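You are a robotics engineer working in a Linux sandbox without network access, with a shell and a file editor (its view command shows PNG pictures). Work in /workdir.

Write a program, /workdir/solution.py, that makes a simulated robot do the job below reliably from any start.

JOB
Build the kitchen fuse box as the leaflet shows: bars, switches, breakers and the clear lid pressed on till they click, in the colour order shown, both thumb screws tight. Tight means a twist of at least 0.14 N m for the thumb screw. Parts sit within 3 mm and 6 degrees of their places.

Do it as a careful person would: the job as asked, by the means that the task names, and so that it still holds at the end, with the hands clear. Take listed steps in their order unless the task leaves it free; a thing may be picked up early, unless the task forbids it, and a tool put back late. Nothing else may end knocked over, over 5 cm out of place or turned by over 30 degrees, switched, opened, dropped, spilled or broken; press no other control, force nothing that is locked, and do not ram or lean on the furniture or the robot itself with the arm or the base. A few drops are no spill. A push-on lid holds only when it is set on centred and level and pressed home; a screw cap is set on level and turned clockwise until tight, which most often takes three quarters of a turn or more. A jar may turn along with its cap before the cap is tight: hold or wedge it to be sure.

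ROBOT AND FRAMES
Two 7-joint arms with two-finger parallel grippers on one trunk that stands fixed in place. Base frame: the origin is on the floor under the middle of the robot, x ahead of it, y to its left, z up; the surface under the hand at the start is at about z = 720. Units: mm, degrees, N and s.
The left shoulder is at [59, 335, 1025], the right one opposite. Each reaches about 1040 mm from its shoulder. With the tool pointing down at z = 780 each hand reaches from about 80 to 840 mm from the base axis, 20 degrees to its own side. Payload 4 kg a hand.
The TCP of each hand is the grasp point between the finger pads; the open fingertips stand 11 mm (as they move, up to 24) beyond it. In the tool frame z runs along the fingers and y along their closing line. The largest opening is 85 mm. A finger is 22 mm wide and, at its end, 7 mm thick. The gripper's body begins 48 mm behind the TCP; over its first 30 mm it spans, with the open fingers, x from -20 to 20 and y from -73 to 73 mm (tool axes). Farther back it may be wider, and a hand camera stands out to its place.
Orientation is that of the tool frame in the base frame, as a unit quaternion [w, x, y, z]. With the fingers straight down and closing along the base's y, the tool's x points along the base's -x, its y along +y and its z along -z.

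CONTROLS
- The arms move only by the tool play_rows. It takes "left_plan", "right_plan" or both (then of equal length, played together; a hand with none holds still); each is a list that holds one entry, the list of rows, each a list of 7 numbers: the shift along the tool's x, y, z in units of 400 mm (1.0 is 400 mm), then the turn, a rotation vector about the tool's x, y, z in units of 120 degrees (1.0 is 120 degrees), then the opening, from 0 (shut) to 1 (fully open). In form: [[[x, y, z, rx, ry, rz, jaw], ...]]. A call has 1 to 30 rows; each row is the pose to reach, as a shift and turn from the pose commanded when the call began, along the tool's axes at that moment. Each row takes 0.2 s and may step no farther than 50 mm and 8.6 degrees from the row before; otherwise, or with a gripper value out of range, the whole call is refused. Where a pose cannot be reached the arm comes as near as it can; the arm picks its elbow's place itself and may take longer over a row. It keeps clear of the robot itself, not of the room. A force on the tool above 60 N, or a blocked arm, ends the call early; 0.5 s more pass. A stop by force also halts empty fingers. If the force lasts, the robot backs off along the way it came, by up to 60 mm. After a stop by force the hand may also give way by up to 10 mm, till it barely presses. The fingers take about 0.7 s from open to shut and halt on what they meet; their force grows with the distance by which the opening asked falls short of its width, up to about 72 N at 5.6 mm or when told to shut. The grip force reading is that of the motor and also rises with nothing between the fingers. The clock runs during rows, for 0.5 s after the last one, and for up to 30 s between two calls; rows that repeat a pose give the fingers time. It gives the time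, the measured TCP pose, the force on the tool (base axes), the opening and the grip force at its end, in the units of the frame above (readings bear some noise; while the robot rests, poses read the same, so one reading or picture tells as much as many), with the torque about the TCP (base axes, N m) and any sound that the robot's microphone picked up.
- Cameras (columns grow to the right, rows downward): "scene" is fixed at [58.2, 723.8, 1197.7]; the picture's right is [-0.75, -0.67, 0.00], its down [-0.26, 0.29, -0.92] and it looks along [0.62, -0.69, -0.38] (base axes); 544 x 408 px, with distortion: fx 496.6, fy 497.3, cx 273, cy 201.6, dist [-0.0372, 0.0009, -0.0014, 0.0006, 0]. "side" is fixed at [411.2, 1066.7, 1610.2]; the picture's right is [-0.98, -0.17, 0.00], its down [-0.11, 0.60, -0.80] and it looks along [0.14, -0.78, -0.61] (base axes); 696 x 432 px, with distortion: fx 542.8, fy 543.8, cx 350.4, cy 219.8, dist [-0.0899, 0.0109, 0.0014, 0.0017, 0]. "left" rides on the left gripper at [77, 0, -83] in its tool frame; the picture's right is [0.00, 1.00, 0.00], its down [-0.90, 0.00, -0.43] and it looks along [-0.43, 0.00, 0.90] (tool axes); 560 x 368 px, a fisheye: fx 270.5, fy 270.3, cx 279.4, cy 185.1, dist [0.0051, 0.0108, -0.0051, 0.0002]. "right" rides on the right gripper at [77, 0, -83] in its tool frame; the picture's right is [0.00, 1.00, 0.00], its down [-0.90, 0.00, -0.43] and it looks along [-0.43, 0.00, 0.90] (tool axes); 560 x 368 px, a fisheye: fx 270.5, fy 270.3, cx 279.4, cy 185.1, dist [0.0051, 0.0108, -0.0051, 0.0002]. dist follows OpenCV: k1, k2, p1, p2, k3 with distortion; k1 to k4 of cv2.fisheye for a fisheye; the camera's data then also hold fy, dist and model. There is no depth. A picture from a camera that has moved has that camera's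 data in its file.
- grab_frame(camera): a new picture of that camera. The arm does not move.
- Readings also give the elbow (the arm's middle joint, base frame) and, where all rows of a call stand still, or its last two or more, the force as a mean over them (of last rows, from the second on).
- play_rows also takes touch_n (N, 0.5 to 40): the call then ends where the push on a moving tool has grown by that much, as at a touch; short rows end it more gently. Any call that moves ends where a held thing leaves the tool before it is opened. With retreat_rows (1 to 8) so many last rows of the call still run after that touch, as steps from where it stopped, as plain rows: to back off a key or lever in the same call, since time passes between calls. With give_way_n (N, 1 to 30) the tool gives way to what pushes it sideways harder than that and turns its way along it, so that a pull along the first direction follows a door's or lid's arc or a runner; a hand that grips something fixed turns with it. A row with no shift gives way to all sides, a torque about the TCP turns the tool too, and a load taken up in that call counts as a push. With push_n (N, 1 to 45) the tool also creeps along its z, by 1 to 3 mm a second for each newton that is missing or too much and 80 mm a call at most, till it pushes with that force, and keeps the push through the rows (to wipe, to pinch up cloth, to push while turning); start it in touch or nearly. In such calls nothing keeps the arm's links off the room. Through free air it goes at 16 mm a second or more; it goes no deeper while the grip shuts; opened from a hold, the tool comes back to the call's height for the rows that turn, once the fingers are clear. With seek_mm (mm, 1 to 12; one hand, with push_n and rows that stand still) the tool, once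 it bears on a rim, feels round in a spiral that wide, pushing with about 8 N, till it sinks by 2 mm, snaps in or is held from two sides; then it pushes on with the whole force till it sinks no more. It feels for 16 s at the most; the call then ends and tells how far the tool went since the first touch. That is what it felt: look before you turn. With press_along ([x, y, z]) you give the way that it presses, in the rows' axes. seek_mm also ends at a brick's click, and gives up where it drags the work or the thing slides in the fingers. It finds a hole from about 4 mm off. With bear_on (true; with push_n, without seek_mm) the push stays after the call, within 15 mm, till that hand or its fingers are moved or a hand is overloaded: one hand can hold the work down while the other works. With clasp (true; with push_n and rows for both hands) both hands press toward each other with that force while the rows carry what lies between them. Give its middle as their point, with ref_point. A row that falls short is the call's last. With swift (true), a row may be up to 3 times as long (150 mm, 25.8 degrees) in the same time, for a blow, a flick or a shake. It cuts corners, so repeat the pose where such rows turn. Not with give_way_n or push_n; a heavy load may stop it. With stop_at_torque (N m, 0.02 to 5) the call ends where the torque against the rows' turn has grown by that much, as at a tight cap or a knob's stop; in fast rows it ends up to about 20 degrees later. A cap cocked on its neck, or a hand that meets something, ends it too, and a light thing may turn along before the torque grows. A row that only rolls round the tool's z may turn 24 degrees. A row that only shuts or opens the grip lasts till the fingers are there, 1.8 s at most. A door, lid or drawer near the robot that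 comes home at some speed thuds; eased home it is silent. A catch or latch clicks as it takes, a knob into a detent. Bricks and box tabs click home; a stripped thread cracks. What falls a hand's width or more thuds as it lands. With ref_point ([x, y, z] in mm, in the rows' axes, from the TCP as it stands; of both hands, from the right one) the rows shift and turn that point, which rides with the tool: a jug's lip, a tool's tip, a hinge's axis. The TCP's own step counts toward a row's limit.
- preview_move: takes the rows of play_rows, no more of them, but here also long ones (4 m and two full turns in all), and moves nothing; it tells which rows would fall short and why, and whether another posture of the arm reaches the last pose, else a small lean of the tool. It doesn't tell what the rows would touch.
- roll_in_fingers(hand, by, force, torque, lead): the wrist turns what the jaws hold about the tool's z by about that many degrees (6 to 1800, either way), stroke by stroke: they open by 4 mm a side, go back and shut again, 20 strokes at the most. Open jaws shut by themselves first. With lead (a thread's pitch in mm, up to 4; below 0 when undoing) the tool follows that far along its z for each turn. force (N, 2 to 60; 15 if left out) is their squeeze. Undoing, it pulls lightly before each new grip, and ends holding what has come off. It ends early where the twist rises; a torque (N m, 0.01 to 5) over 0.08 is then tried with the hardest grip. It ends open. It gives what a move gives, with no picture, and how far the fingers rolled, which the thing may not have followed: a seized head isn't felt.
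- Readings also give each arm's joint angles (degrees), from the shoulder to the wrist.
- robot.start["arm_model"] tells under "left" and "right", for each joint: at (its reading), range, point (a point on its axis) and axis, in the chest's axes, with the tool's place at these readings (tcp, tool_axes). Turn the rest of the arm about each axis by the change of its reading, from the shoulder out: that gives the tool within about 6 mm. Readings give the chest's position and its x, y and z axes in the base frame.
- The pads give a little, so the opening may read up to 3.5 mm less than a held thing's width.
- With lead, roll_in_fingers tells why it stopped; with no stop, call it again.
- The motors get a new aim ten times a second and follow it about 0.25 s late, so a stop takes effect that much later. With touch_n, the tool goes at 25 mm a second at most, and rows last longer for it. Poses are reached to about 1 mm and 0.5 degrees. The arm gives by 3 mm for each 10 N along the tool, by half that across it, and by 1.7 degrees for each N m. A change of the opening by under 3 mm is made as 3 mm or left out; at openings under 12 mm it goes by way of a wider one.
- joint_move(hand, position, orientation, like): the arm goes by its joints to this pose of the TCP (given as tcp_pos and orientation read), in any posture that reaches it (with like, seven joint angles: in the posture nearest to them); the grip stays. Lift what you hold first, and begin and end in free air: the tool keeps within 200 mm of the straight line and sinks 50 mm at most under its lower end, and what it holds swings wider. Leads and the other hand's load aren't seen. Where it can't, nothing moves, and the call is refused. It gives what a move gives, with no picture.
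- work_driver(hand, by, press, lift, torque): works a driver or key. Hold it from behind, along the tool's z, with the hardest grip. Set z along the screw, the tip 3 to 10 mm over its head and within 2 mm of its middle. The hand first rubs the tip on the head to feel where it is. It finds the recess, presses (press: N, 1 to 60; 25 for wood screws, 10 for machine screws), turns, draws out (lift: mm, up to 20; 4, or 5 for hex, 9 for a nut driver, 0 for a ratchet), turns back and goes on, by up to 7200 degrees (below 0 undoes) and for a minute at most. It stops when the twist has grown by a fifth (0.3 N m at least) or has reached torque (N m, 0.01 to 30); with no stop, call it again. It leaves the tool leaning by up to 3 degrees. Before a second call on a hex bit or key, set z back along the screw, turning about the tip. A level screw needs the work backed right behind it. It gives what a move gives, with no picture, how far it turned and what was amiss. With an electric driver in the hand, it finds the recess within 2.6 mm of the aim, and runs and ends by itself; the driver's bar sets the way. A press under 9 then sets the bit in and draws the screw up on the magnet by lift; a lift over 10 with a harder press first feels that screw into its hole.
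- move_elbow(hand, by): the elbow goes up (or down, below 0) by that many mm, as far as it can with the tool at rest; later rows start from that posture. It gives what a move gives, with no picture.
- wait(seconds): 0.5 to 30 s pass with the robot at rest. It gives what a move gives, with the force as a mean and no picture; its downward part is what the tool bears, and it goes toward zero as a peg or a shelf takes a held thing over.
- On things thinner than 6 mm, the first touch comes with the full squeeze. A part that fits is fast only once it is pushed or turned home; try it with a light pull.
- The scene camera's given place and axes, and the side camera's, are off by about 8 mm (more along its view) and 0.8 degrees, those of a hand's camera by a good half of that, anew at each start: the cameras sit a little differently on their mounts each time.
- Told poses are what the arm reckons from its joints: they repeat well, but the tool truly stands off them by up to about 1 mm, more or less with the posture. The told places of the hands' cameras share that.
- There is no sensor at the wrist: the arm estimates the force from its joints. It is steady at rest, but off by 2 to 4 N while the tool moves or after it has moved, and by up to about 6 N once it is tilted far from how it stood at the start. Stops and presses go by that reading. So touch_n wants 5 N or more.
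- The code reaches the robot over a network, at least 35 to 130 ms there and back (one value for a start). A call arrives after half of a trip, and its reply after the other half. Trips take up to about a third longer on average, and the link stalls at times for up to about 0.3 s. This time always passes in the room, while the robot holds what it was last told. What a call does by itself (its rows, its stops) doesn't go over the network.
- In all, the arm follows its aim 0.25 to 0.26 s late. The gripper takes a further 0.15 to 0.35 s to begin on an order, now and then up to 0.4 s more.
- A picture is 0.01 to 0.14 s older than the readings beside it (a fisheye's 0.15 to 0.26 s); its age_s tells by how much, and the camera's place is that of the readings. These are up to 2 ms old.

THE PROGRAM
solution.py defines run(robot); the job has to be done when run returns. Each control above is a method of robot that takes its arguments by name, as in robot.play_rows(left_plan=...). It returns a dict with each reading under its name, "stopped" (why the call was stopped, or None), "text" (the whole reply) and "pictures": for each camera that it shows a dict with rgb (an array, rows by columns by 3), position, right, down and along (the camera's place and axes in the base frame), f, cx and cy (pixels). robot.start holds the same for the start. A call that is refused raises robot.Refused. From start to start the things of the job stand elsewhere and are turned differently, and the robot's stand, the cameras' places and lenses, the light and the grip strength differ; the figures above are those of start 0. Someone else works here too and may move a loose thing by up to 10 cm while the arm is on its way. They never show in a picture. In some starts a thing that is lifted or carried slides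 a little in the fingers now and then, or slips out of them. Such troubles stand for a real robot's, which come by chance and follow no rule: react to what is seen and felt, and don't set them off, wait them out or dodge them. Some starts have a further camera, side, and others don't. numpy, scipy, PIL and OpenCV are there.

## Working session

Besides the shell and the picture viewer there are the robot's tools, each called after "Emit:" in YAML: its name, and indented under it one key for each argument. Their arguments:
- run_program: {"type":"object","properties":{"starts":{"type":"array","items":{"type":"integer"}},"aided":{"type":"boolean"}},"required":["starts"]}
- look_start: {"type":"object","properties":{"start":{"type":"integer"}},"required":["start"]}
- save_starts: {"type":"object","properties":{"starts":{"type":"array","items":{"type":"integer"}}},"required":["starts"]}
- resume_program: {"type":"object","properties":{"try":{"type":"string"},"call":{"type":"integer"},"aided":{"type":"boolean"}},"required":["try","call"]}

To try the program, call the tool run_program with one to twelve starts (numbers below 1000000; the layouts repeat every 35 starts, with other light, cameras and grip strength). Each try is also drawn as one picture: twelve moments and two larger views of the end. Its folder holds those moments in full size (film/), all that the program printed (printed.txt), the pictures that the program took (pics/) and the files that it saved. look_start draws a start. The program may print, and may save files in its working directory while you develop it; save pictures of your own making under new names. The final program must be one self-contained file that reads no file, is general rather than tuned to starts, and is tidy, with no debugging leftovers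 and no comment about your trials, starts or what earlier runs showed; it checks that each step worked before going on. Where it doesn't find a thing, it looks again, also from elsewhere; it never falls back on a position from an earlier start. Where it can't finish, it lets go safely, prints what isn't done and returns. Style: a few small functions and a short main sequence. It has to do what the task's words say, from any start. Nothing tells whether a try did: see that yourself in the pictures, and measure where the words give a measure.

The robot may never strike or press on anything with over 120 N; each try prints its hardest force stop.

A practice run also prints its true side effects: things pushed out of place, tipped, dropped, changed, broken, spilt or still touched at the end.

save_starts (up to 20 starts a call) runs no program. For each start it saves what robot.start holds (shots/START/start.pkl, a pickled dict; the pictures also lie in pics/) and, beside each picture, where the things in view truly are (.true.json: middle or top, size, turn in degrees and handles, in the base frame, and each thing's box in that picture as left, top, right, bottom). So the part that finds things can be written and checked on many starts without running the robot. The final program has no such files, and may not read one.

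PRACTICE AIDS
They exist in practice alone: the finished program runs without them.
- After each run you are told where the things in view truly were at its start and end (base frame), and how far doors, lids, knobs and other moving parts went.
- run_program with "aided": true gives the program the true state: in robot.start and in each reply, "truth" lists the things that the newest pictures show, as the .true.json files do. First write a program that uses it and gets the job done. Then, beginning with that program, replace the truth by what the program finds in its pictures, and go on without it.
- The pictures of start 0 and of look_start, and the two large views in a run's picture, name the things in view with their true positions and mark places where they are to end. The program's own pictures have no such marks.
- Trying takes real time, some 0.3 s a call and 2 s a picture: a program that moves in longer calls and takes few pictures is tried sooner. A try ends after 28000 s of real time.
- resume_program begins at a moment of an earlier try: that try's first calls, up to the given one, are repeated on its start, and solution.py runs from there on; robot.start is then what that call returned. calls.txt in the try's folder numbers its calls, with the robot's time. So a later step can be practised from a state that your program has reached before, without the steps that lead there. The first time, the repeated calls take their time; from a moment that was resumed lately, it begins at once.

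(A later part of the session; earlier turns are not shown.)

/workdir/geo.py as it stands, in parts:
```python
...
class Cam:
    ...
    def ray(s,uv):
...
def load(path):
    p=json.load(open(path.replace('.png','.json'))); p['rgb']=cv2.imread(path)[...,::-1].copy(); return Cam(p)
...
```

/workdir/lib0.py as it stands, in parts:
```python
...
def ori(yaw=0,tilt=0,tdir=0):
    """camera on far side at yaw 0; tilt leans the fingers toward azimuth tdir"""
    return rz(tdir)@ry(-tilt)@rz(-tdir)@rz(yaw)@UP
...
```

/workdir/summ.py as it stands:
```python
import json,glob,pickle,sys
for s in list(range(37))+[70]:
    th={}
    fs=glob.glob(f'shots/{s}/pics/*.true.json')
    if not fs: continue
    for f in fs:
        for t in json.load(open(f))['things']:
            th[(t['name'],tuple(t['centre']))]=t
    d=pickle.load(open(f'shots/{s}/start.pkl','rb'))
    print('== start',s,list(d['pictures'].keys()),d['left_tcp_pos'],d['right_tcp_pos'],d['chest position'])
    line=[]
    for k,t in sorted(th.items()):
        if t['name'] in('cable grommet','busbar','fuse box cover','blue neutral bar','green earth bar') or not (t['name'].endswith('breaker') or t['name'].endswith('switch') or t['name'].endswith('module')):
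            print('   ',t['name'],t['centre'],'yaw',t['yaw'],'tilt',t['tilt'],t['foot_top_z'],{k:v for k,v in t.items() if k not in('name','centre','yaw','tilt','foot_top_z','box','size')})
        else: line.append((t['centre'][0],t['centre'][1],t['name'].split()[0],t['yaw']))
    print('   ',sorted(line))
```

Emit:
run_program:
  starts: [0]
  aided: true

```text
start 0: the program ran to its end; ended at 160 s after 125 calls; force stops 0; side effects: none; picture: runs/005_start0/film.png
truly, at the start (base frame, mm): cable grommet middle [535.0, 81.0, 746.0], turned 8.0 degrees; cable grommet middle [570.0, 158.0, 746.0], turned -134.0 degrees; cable grommet middle [540.0, -18.0, 746.0], turned -90.0 degrees; busbar middle [592.0, 30.0, 743.0], turned -90.0 degrees; fuse box cover middle [707.0, 293.0, 749.0], turned -90.0 degrees; blue neutral bar middle [516.0, -193.0, 737.0], turned 44.0 degrees; green earth bar middle [827.0, -308.0, 727.0], turned 100.0 degrees; main switch middle [755.0, -175.0, 770.0], turned -90.0 degrees; earth leakage switch middle [653.0, -300.0, 770.0], turned -90.0 degrees; purple breaker middle [755.0, -365.0, 770.0], turned -90.0 degrees; blue breaker middle [653.0, -165.0, 770.0], turned -90.0 degrees; black breaker middle [755.0, -275.0, 770.0], turned -90.0 degrees; black breaker middle [653.0, -235.0, 770.0], turned -90.0 degrees; orange breaker middle [653.0, -365.0, 770.0], turned -90.0 degrees; green breaker middle [755.0, -230.0, 770.0], turned -90.0 degrees; blank module middle [755.0, -320.0, 765.0], turned -90.0 degrees
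truly, at the end (base frame, mm): cable grommet middle [560.0, 82.0, 746.0], turned 3.0 degrees; cable grommet middle [570.0, 158.0, 746.0], turned -134.0 degrees; cable grommet middle [540.0, -18.0, 746.0], turned -90.0 degrees; busbar middle [592.0, 30.0, 743.0], turned -90.0 degrees; fuse box cover middle [707.0, 293.0, 749.0], turned -90.0 degrees; blue neutral bar middle [516.0, -193.0, 737.0], turned 44.0 degrees; green earth bar middle [827.0, -308.0, 727.0], turned 100.0 degrees; main switch middle [755.0, -175.0, 770.0], turned -90.0 degrees; earth leakage switch middle [653.0, -300.0, 770.0], turned -90.0 degrees; purple breaker middle [755.0, -365.0, 770.0], turned -90.0 degrees; blue breaker middle [653.0, -165.0, 770.0], turned -90.0 degrees; black breaker middle [755.0, -275.0, 770.0], turned -90.0 degrees; black breaker middle [653.0, -235.0, 770.0], turned -90.0 degrees; orange breaker middle [653.0, -365.0, 770.0], turned -90.0 degrees; green breaker middle [755.0, -230.0, 770.0], turned -90.0 degrees; blank module middle [755.0, -320.0, 765.0], turned -90.0 degrees
. 130. 753.] 300 [72.4, 74.4, 27.9, 135.4, -37.7, -61.9, -42.6] [-0.6 -1.5  0.2]
18 left [570, 30, 750] 0 25.5 [536.  30. 792.] 458 [64.2, 46.7, 35.7, 105.6, -32.4, 15.8, -12.3] [-0.8 -0.8 -0.1]
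19 left [570, 30, 750] 0 -10 [567.  30. 804.] 641 [33.9, 57.9, 14.0, 59.3, -16.9, 73.7, -18.8] [-0.2 -0.4  0.3]
20 left [570, 0, 750] 0 70 [517.   0. 756.] 404 [90.2, 76.4, 35.9, 116.3, -63.0, -39.5, -24.1] [-0.2 -0.7  0. ]
21 left [545, -90, 750] 0 25.5 [511. -90. 792.] 529 [50.0, 48.7, -4.8, 88.9, -135.4, -34.6, 91.7] [-0.9 -1.3  0.1]
22 left [545, -90, 750] 0 70 [499. -90. 749.] 477 [92.3, 75.5, 31.9, 101.6, -86.5, -39.1, 2.7] [-0.6 -0.5  0.5]
23 right [707, -265, 780] 0 25.5 [ 674. -265.  932.] 519 [13.5, 31.7, 9.5, 91.3, -4.7, 32.3, -3.3] [-0.4  0.6  0.4]
24 right [653, -265, 800] 0 25.5 [ 619. -265.  852.] 444 [14.0, 33.5, 8.1, 107.2, -5.2, 14.6, -3.7] [0.3 0.9 1. ]
25 right [755, -230, 800] 0 25.5 [ 721. -230.  852.] 548 [16.9, 44.0, 11.0, 84.7, -7.6, 27.0, -4.7] [-0.3  0.6  1. ]
26 right [755, -320, 800] 0 25.5 [ 721. -320.  852.] 539 [4.1, 43.0, 5.5, 86.7, -8.6, 25.5, 5.9] [-0.2  0.6 -0.4]
27 right [640, -265, 780] 0 70 [ 580. -265.  793.] 269 [6.4, 70.3, -10.9, 140.2, -13.1, -101.3, 3.5] [-0.5  1.1  1.1]
skip [653, -365, 780] 729.6831510527754
28 right [755, -365, 780] 90 70 [ 728. -419.  795.] 637 [-28.2, 75.9, 11.2, 61.2, 96.9, -84.0, -13.6] [-0.4  0.7 -0.6]
29 right [516, -193, 740] 0 25.5 [ 482. -193.  782.] 322 [43.5, 37.1, 24.9, 131.2, 23.3, -9.9, -50.2] [0.2 1.3 1.6]
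SHORT right [ 477. -193.  880.] [  3.3   0.9 -55. ] ['right hand out of reach, approached as far as the arm can: row 3 (row 3: joint 4 at its end (1 is at the shoulder); short by 7.0 mm and 3.0 degrees)', "right joints allow a turn about the tool's z of: [230.0, -200.0]"]
SHORT right [ 477. -193.  732.] [ 3.8  1.2 91.5] ['right hand out of reach, approached as far as the arm can: row 1 (row 1: joint 4 at its end (1 is at the shoulder); short by 22.0 mm and 6.0 degrees)', "right joints allow a turn about the tool's z of: [230.0, -190.0]"]
30 right [516, -193, 740] 0 70 [ 477. -193.  732.] 264 [44.1, 38.0, 13.8, 145.0, -23.7, -42.6, -13.0] [ 3.8  1.2 91.5]
31 right [827, -308, 730] 0 25.5 [ 793. -308.  842.] 608 [7.7, 51.9, 11.2, 69.7, -13.3, 33.8, 6.7] [0.1 0.3 1.4]
32 right [707, -50, 740] 0 25.5 [673. -50. 822.] 561 [42.9, 49.7, 22.7, 82.2, -8.7, 28.1, -24.1] [0.2 0.4 0.8]
33 right [707, -30, 740] 60 50 [669. -97. 828.] 491 [-27.5, 66.0, -55.2, 96.3, 26.4, 7.9, 42.9] [-0.3  0.4  0.5]
```

```bash
cd /workdir; cat > mont.py <<'E'
import sys,glob,cv2,numpy as np
run=sys.argv[1]; sc=float(sys.argv[2]); cols=int(sys.argv[3]); idx=[int(a) for a in sys.argv[4:]]
fs=[f for f in sorted(glob.glob(f'{run}/pics/*.png'),key=lambda f:int(f.split('/')[-1].split('_')[0])) if '/000_' not in f]
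ims=[]
for i in idx:
    im=cv2.imread(fs[i-1]); im=cv2.resize(im,(int(560*sc),int(368*sc)),interpolation=cv2.INTER_CUBIC)
    cv2.putText(im,f'{i} '+fs[i-1].split('/')[-1],(5,20),0,0.6,(0,255,255),2); ims.append(im)
while len(ims)%cols: ims.append(ims[0]*0)
cv2.imwrite('v/a.png',np.vstack([np.hstack(ims[i:i+cols]) for i in range(0,len(ims),cols)]))
E
head -60 runs/005_start0/printed.txt | cut -c1-170 | grep -v -E "force|torque|chest|grip"; python3 mont.py runs/005_start0 1.7 2 2 3 4 5 7 8
```

```text
t: 8.6
left_tcp_pos: [550.1, 330.0, 1029.8]
left_orientation: [-0.001, 0.985, -0.001, 0.174]
left_joint angles: [-14.0, 13.6, -17.4, 98.3, 6.5, 48.9, -5.6]
left_elbow: [153.2, 359.0, 1433.9]
right_tcp_pos: [513.4, -292.9, 1038.3]
right_orientation: [0.0, 0.001, 1.0, 0.0]
right_joint angles: [-31.5, 32.8, -62.2, 80.9, 28.9, 83.3, 149.9]
right_elbow: [246.0, -454.0, 1381.1]
t: 16.0
left_tcp_pos: [550.1, 330.1, 1030.2]
left_orientation: [-0.001, 0.985, -0.001, 0.174]
left_joint angles: [-14.1, 13.6, -17.4, 98.3, 6.5, 48.9, -5.6]
left_elbow: [153.2, 359.0, 1433.9]
right_tcp_pos: [549.8, -400.2, 1029.6]
right_orientation: [0.002, 0.985, 0.001, 0.175]
right_joint angles: [-2.9, 13.2, 9.5, 98.2, -8.0, 49.3, 16.0]
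right_elbow: [156.9, -340.0, 1434.1]
1 left [707, 30, 740] 0 25.5 [674.  30. 932.] 596 [26.9, 42.1, -9.3, 72.1, 27.1, 47.1, -48.1] [ 0.3 -0.1  0.4]
2 left [707, 30, 740] 0 25.5 [673.  30. 832.] 573 [29.4, 48.9, -4.4, 78.5, 30.0, 34.0, -54.3] [ 0.5 -0.4  0.5]
3 left [750, 90, 740] 0 25.5 [716.  90. 822.] 581 [21.4, 50.8, -5.8, 76.3, 28.0, 32.2, -45.5] [0.6 0.  1.6]
4 left [750, -10, 740] 0 25.5 [716. -10. 822.] 629 [30.4, 56.7, -5.5, 62.8, 27.5, 41.6, -50.5] [ 1.  -0.2  1.6]
5 left [660, 90, 740] 0 25.5 [626.  90. 822.] 501 [28.4, 42.5, -0.6, 95.3, 33.0, 22.8, -57.5] [-0.2 -0.3  0.8]
6 left [660, -30, 740] 0 25.5 [626. -30. 822.] 568 [38.3, 49.4, -2.2, 79.5, 31.6, 35.0, -63.3] [ 0.8 -0.6  1. ]
7 left [770, 30, 750] 0 60 [707.  30. 782.] 492 [76.0, 84.0, 68.3, 98.9, 29.2, -20.3, -107.1] [ 0.2 -0.6  1.2]
8 left [720, 100, 750] 0 60 [646. 100. 799.] 399 [79.9, 84.6, 72.4, 117.6, 23.2, -35.9, -101.0] [ 0.3 -0.5  0.8]
9 left [660, 60, 740] 0 0 [669.  60. 837.] 678 [17.2, 61.5, -20.1, 45.4, 18.3, 75.1, -32.1] [ 1.2 -0.1  3.5]
10 left [707, 20, 740] -90 60 [707. 100. 797.] 652 [-25.0, 92.6, -76.7, 53.9, 21.6, 59.1, 86.8] [ 0.6 -0.5  1.8]
11 left [707, 293, 760] 0 25.5 [674. 293. 912.] 510 [-0.8, 33.5, -7.6, 93.0, 12.4, 29.1, -14.2] [-0.1  0.  -0.4]
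12 left [740, 293, 760] 0 55 [685. 293. 789.] 378 [19.0, 53.9, 18.5, 120.6, 3.2, -47.2, -19.0] [ 0.  -1.   0.3]
13 left [570, 293, 750] 0 25.5 [536. 293. 842.] 358 [8.0, 27.5, 2.7, 123.6, 17.4, 3.8, -22.9] [ 0.4 -1.   0.9]
SHORT left [511. 293. 880.] [11.3 -0.2  0.1] ['left hand out of reach, approached as far as the arm can: row 4 (row 4: joint 4 at its end (1 is at the shoulder); short by
SHORT left [511. 293. 769.] [ 11.2  -0.2 110.7] ['left hand out of reach, approached as far as the arm can: row 1 (row 1: joint 4 at its end (1 is at the shoulder); short
14 left [570, 293, 750] 0 65 [511. 293. 769.] 215 [-0.4, 28.6, -12.3, 145.0, -17.5, -43.0, 10.3] [ 11.2  -0.2 110.7]
15 left [570, 350, 750] -90 65 [570. 415. 776.] 639 [-58.6, 94.9, -72.2, 58.1, 18.7, 83.4, 106.5] [ 0.5 -0.5 -1.1]
16 left [560, 130, 750] 0 25.5 [526. 130. 787.] 391 [45.9, 39.6, 21.2, 118.7, -10.4, 1.4, -21.4] [-0.8 -0.8  0.2]
17 left [560, 130, 750] 0 65 [514. 130. 753.] 300 [72.4, 74.4, 27.9, 135.4, -37.7, -61.9, -42.6] [-0.6 -1.5  0.2]
18 left [570, 30, 750] 0 25.5 [536.  30. 792.] 458 [64.2, 46.7, 35.7, 105.6, -32.4, 15.8, -12.3] [-0.8 -0.8 -0.1]
19 left [570, 30, 750] 0 -10 [567.  30. 804.] 641 [33.9, 57.9, 14.0, 59.3, -16.9, 73.7, -18.8] [-0.2 -0.4  0.3]
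20 left [570, 0, 750] 0 70 [517.   0. 756.] 404 [90.2, 76.4, 35.9, 116.3, -63.0, -39.5, -24.1] [-0.2 -0.7  0. ]
```

View /workdir/v/a.png

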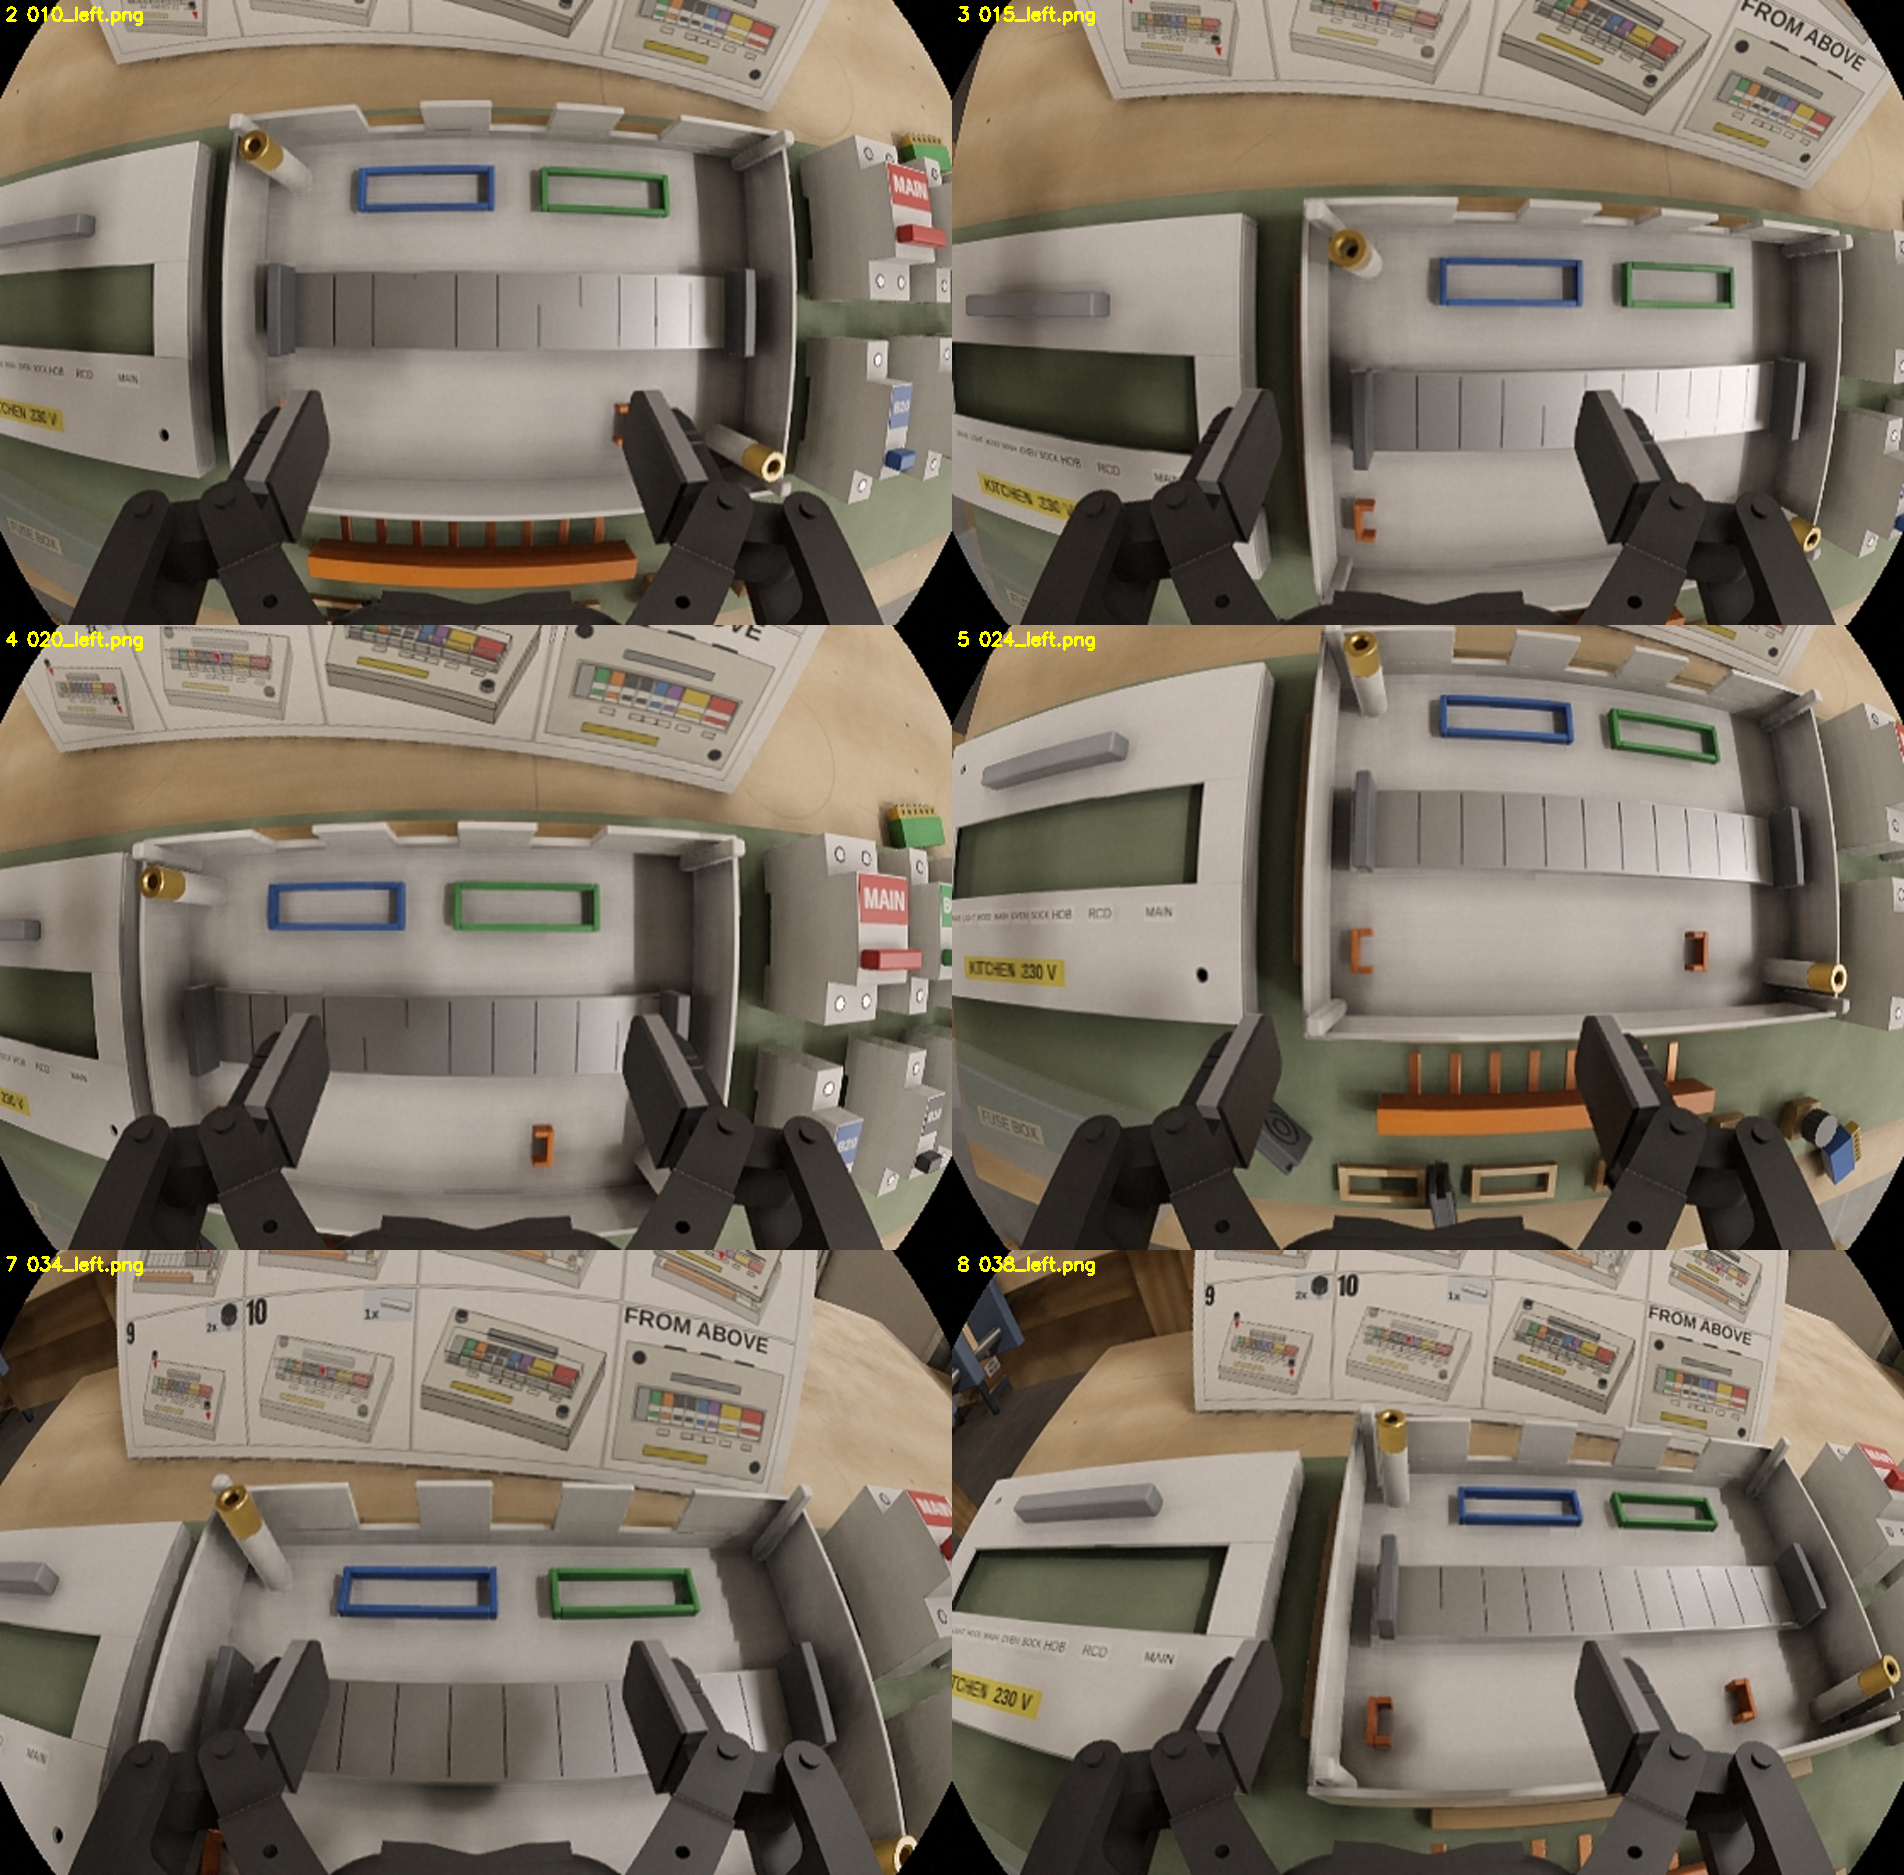

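```bash
cd /workdir; python3 mont.py runs/005_start0 1.7 2 11 12 13 15 16 17; cp v/a.png v/b.png;  python3 mont.py runs/005_start0 1.7 2 18 20 22 24 27 28
```

```text
(no output)
```

View /workdir/v/b.png

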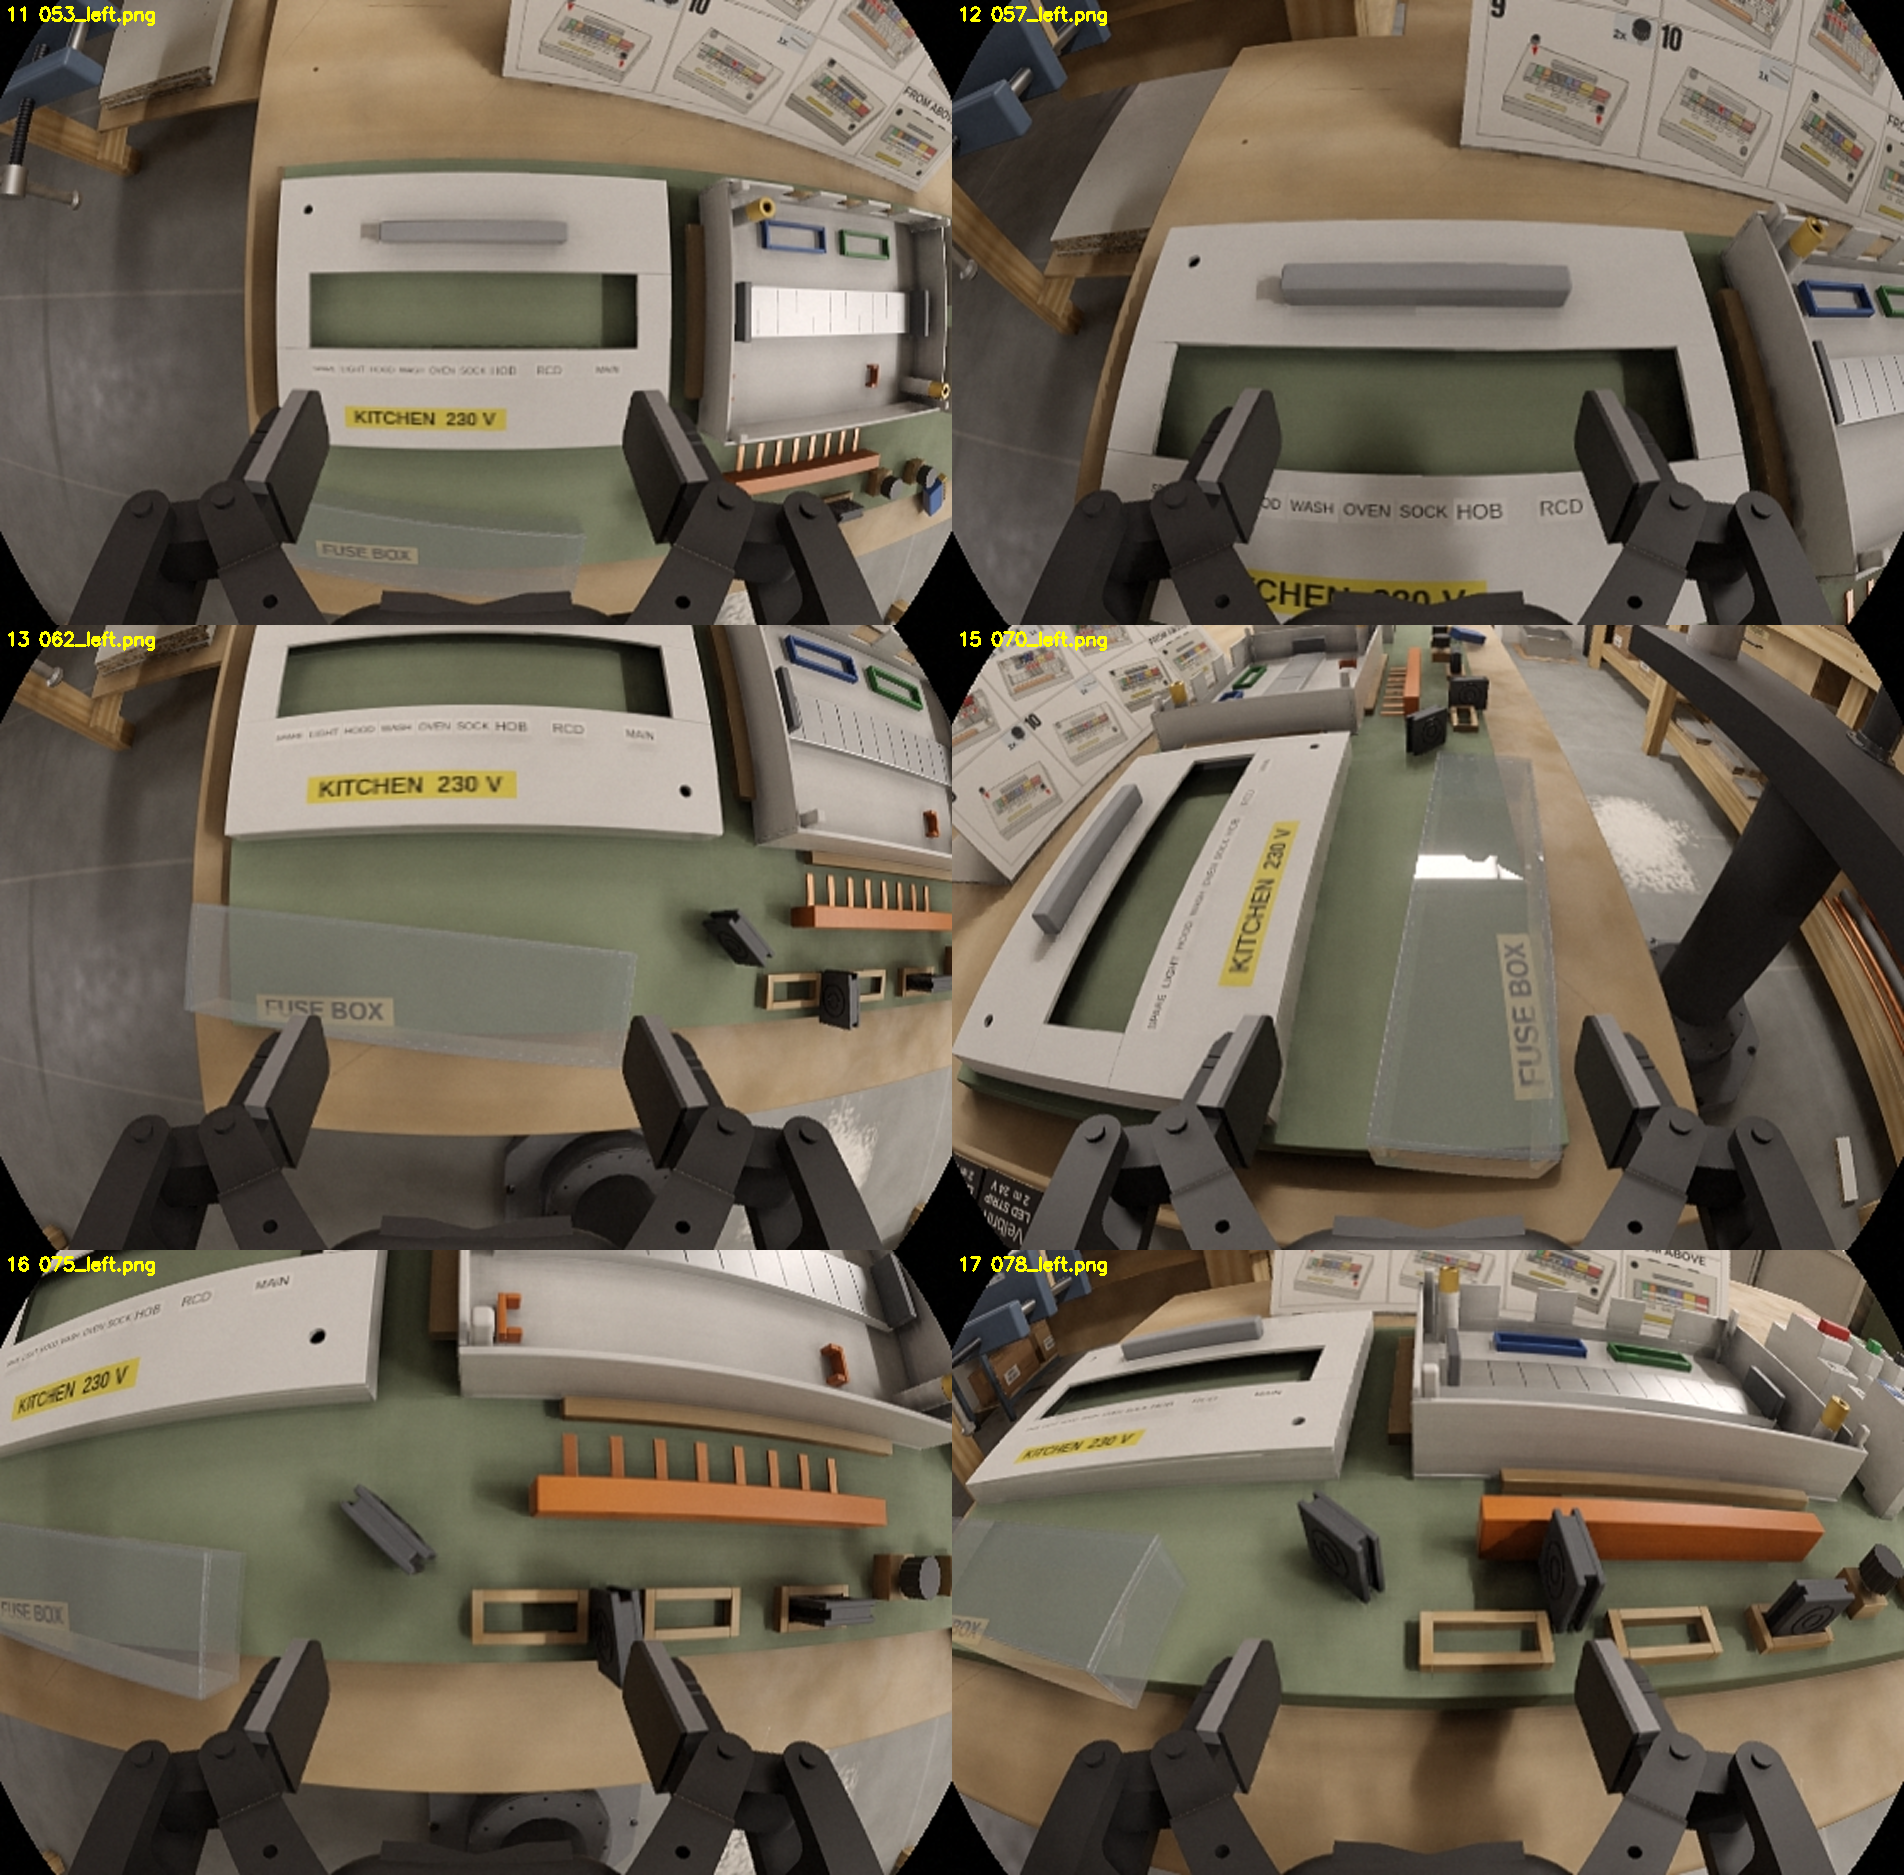

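View /workdir/v/a.png

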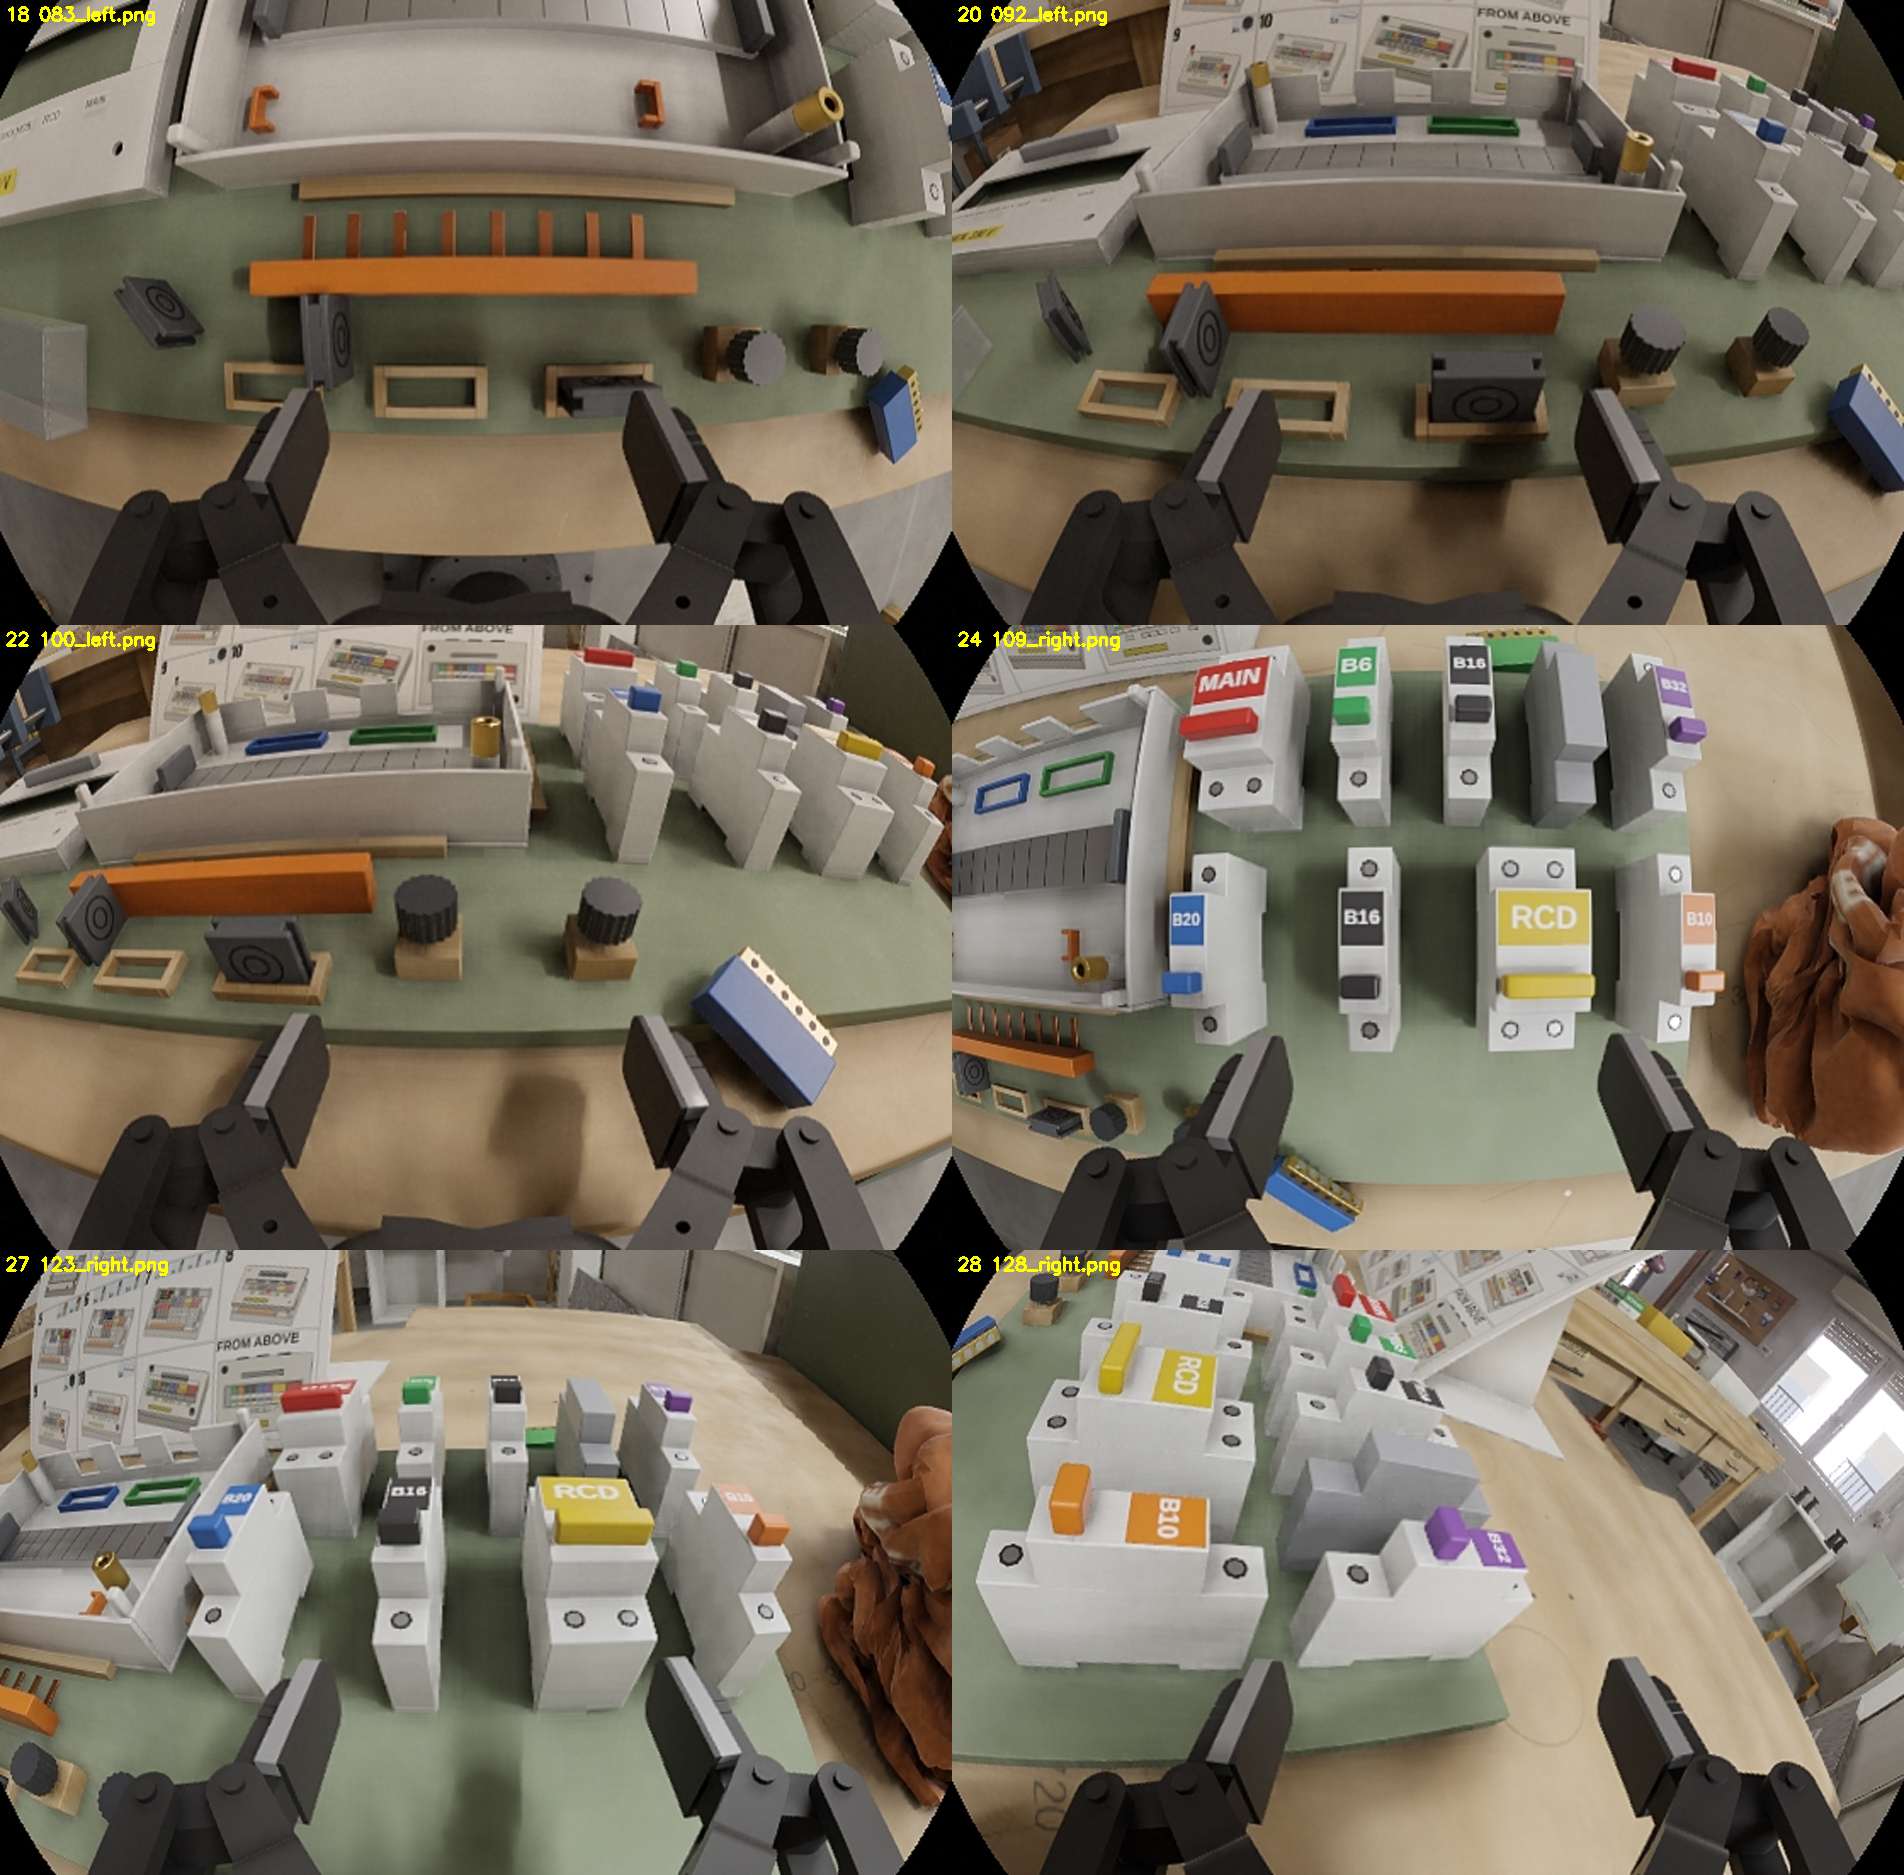

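```bash
cd /workdir
cat > ba.py <<'E'
import sys,glob,pickle
from geo import *
from scipy.optimize import least_squares
from scipy.sparse import lil_matrix
def files(run): return [f for f in sorted(glob.glob(f'{run}/pics/*.png'),key=lambda f:int(f.split('/')[-1].split('_')[0])) if '/000_' not in f]
def fmask(c):
    m=np.full((368,560),255,np.uint8)
    cv2.fillPoly(m,[np.array([(160,220),(205,220),(205,285),(190,320),(215,338),(345,338),(370,320),(355,285),(355,220),(400,220),(440,275),(500,275),(540,368),(20,368),(60,275),(120,275)])],0)
    return m
def run_ba(cams):
    sift=cv2.SIFT_create(1500,contrastThreshold=0.02); F=[]
    for c in cams:
        g=cv2.resize(cv2.cvtColor(c.rgb,cv2.COLOR_RGB2GRAY),None,fx=1,fy=1)
        k,d=sift.detectAndCompute(g,fmask(c)); F.append((np.array([p.pt for p in k])-0.25,d))
    bf=cv2.BFMatcher(); M=[]
    for i in range(len(cams)):
        for j in range(i):
            if np.linalg.norm(cams[i].pos-cams[j].pos)<20: continue
            m=[a for a,b in bf.knnMatch(F[i][1],F[j][1],2) if a.distance<0.7*b.distance]
            if len(m)<8: continue
            a=F[i][0][[x.queryIdx for x in m]]; b=F[j][0][[x.trainIdx for x in m]]
            ra=cams[i].ray(a); rb=cams[j].ray(b); t=cams[i].pos-cams[j].pos
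            n=np.cross(t,ra); e=np.abs((n*rb).sum(1))/np.linalg.norm(n,axis=1)
            ok=e<0.06
            if ok.sum()>6: M.append((i,j,ra[ok]@cams[i].R,rb[ok]@cams[j].R))
    print(len(M),sum(len(m[2]) for m in M))
    def poses(x):
        E=Rot.from_rotvec(np.radians(x[3:6])).as_matrix(); out=[]
        for k,c in enumerate(cams):
            d=x[6+6*k:12+6*k]; out.append((c.pos+c.R@x[:3]+d[:3],Rot.from_rotvec(np.radians(d[3:])).as_matrix()@c.R@E))
        return out
    def res(x):
        P=poses(x); r=[]
        for i,j,a,b in M:
            ra=a@P[i][1].T; rb=b@P[j][1].T; t=P[i][0]-P[j][0]; n=np.cross(t,ra); n2=np.cross(t,rb)
            e=(n*rb).sum(1)/np.sqrt((n*n).sum(1)+(n2*n2).sum(1))*270/0.3
            r.append(np.sign(e)*np.sqrt(np.log1p(e*e/2)*2))
        d=x[6:].reshape(-1,6)/[.4,.4,.4,.05,.05,.05]
        return np.concatenate(r+[d.ravel(),x[:6]/[4,4,4,.5,.5,.5]])
    x=np.zeros(6+6*len(cams))
    s=least_squares(lambda y:res(np.r_[y,x[6:]]),x[:6],loss='soft_l1'); x[:6]=s.x; print(s.x.round(2))
    s=least_squares(res,x,max_nfev=30); x=s.x; print(x[:6].round(2)); print(x[6:].reshape(-1,6).std(0).round(2), np.median(np.abs(s.fun)))
    return poses(x)
if __name__=='__main__':
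    run=sys.argv[1]; out={}
    for side in('left','right'):
        fs=[f for f in files(run) if side in f]
        if not fs: continue
        for f,p in zip(fs,run_ba([load(f) for f in fs])): out[f]=p
    pickle.dump(out,open(run.split('/')[-1]+'_ba.pkl','wb'))
E
time python3 ba.py runs/005_start0
```

```text
126 3861
[ 0.83  0.55 -3.94 -0.31  0.05 -0.25]
[ 0.1  -1.35 -4.88 -0.44 -0.03 -0.14]
[0.38 0.49 1.17 0.05 0.06 0.03] 0.5808298244101862
22 578
[-7.6  -2.14  5.33 -0.11  0.01 -0.06]
[-5.61 -2.14  3.68 -0.05 -0.01  0.17]
[0.31 0.24 0.59 0.03 0.03 0.02] 0.5965450970628183
real	0m32.771s
user	0m41.493s
sys	0m0.408s
```

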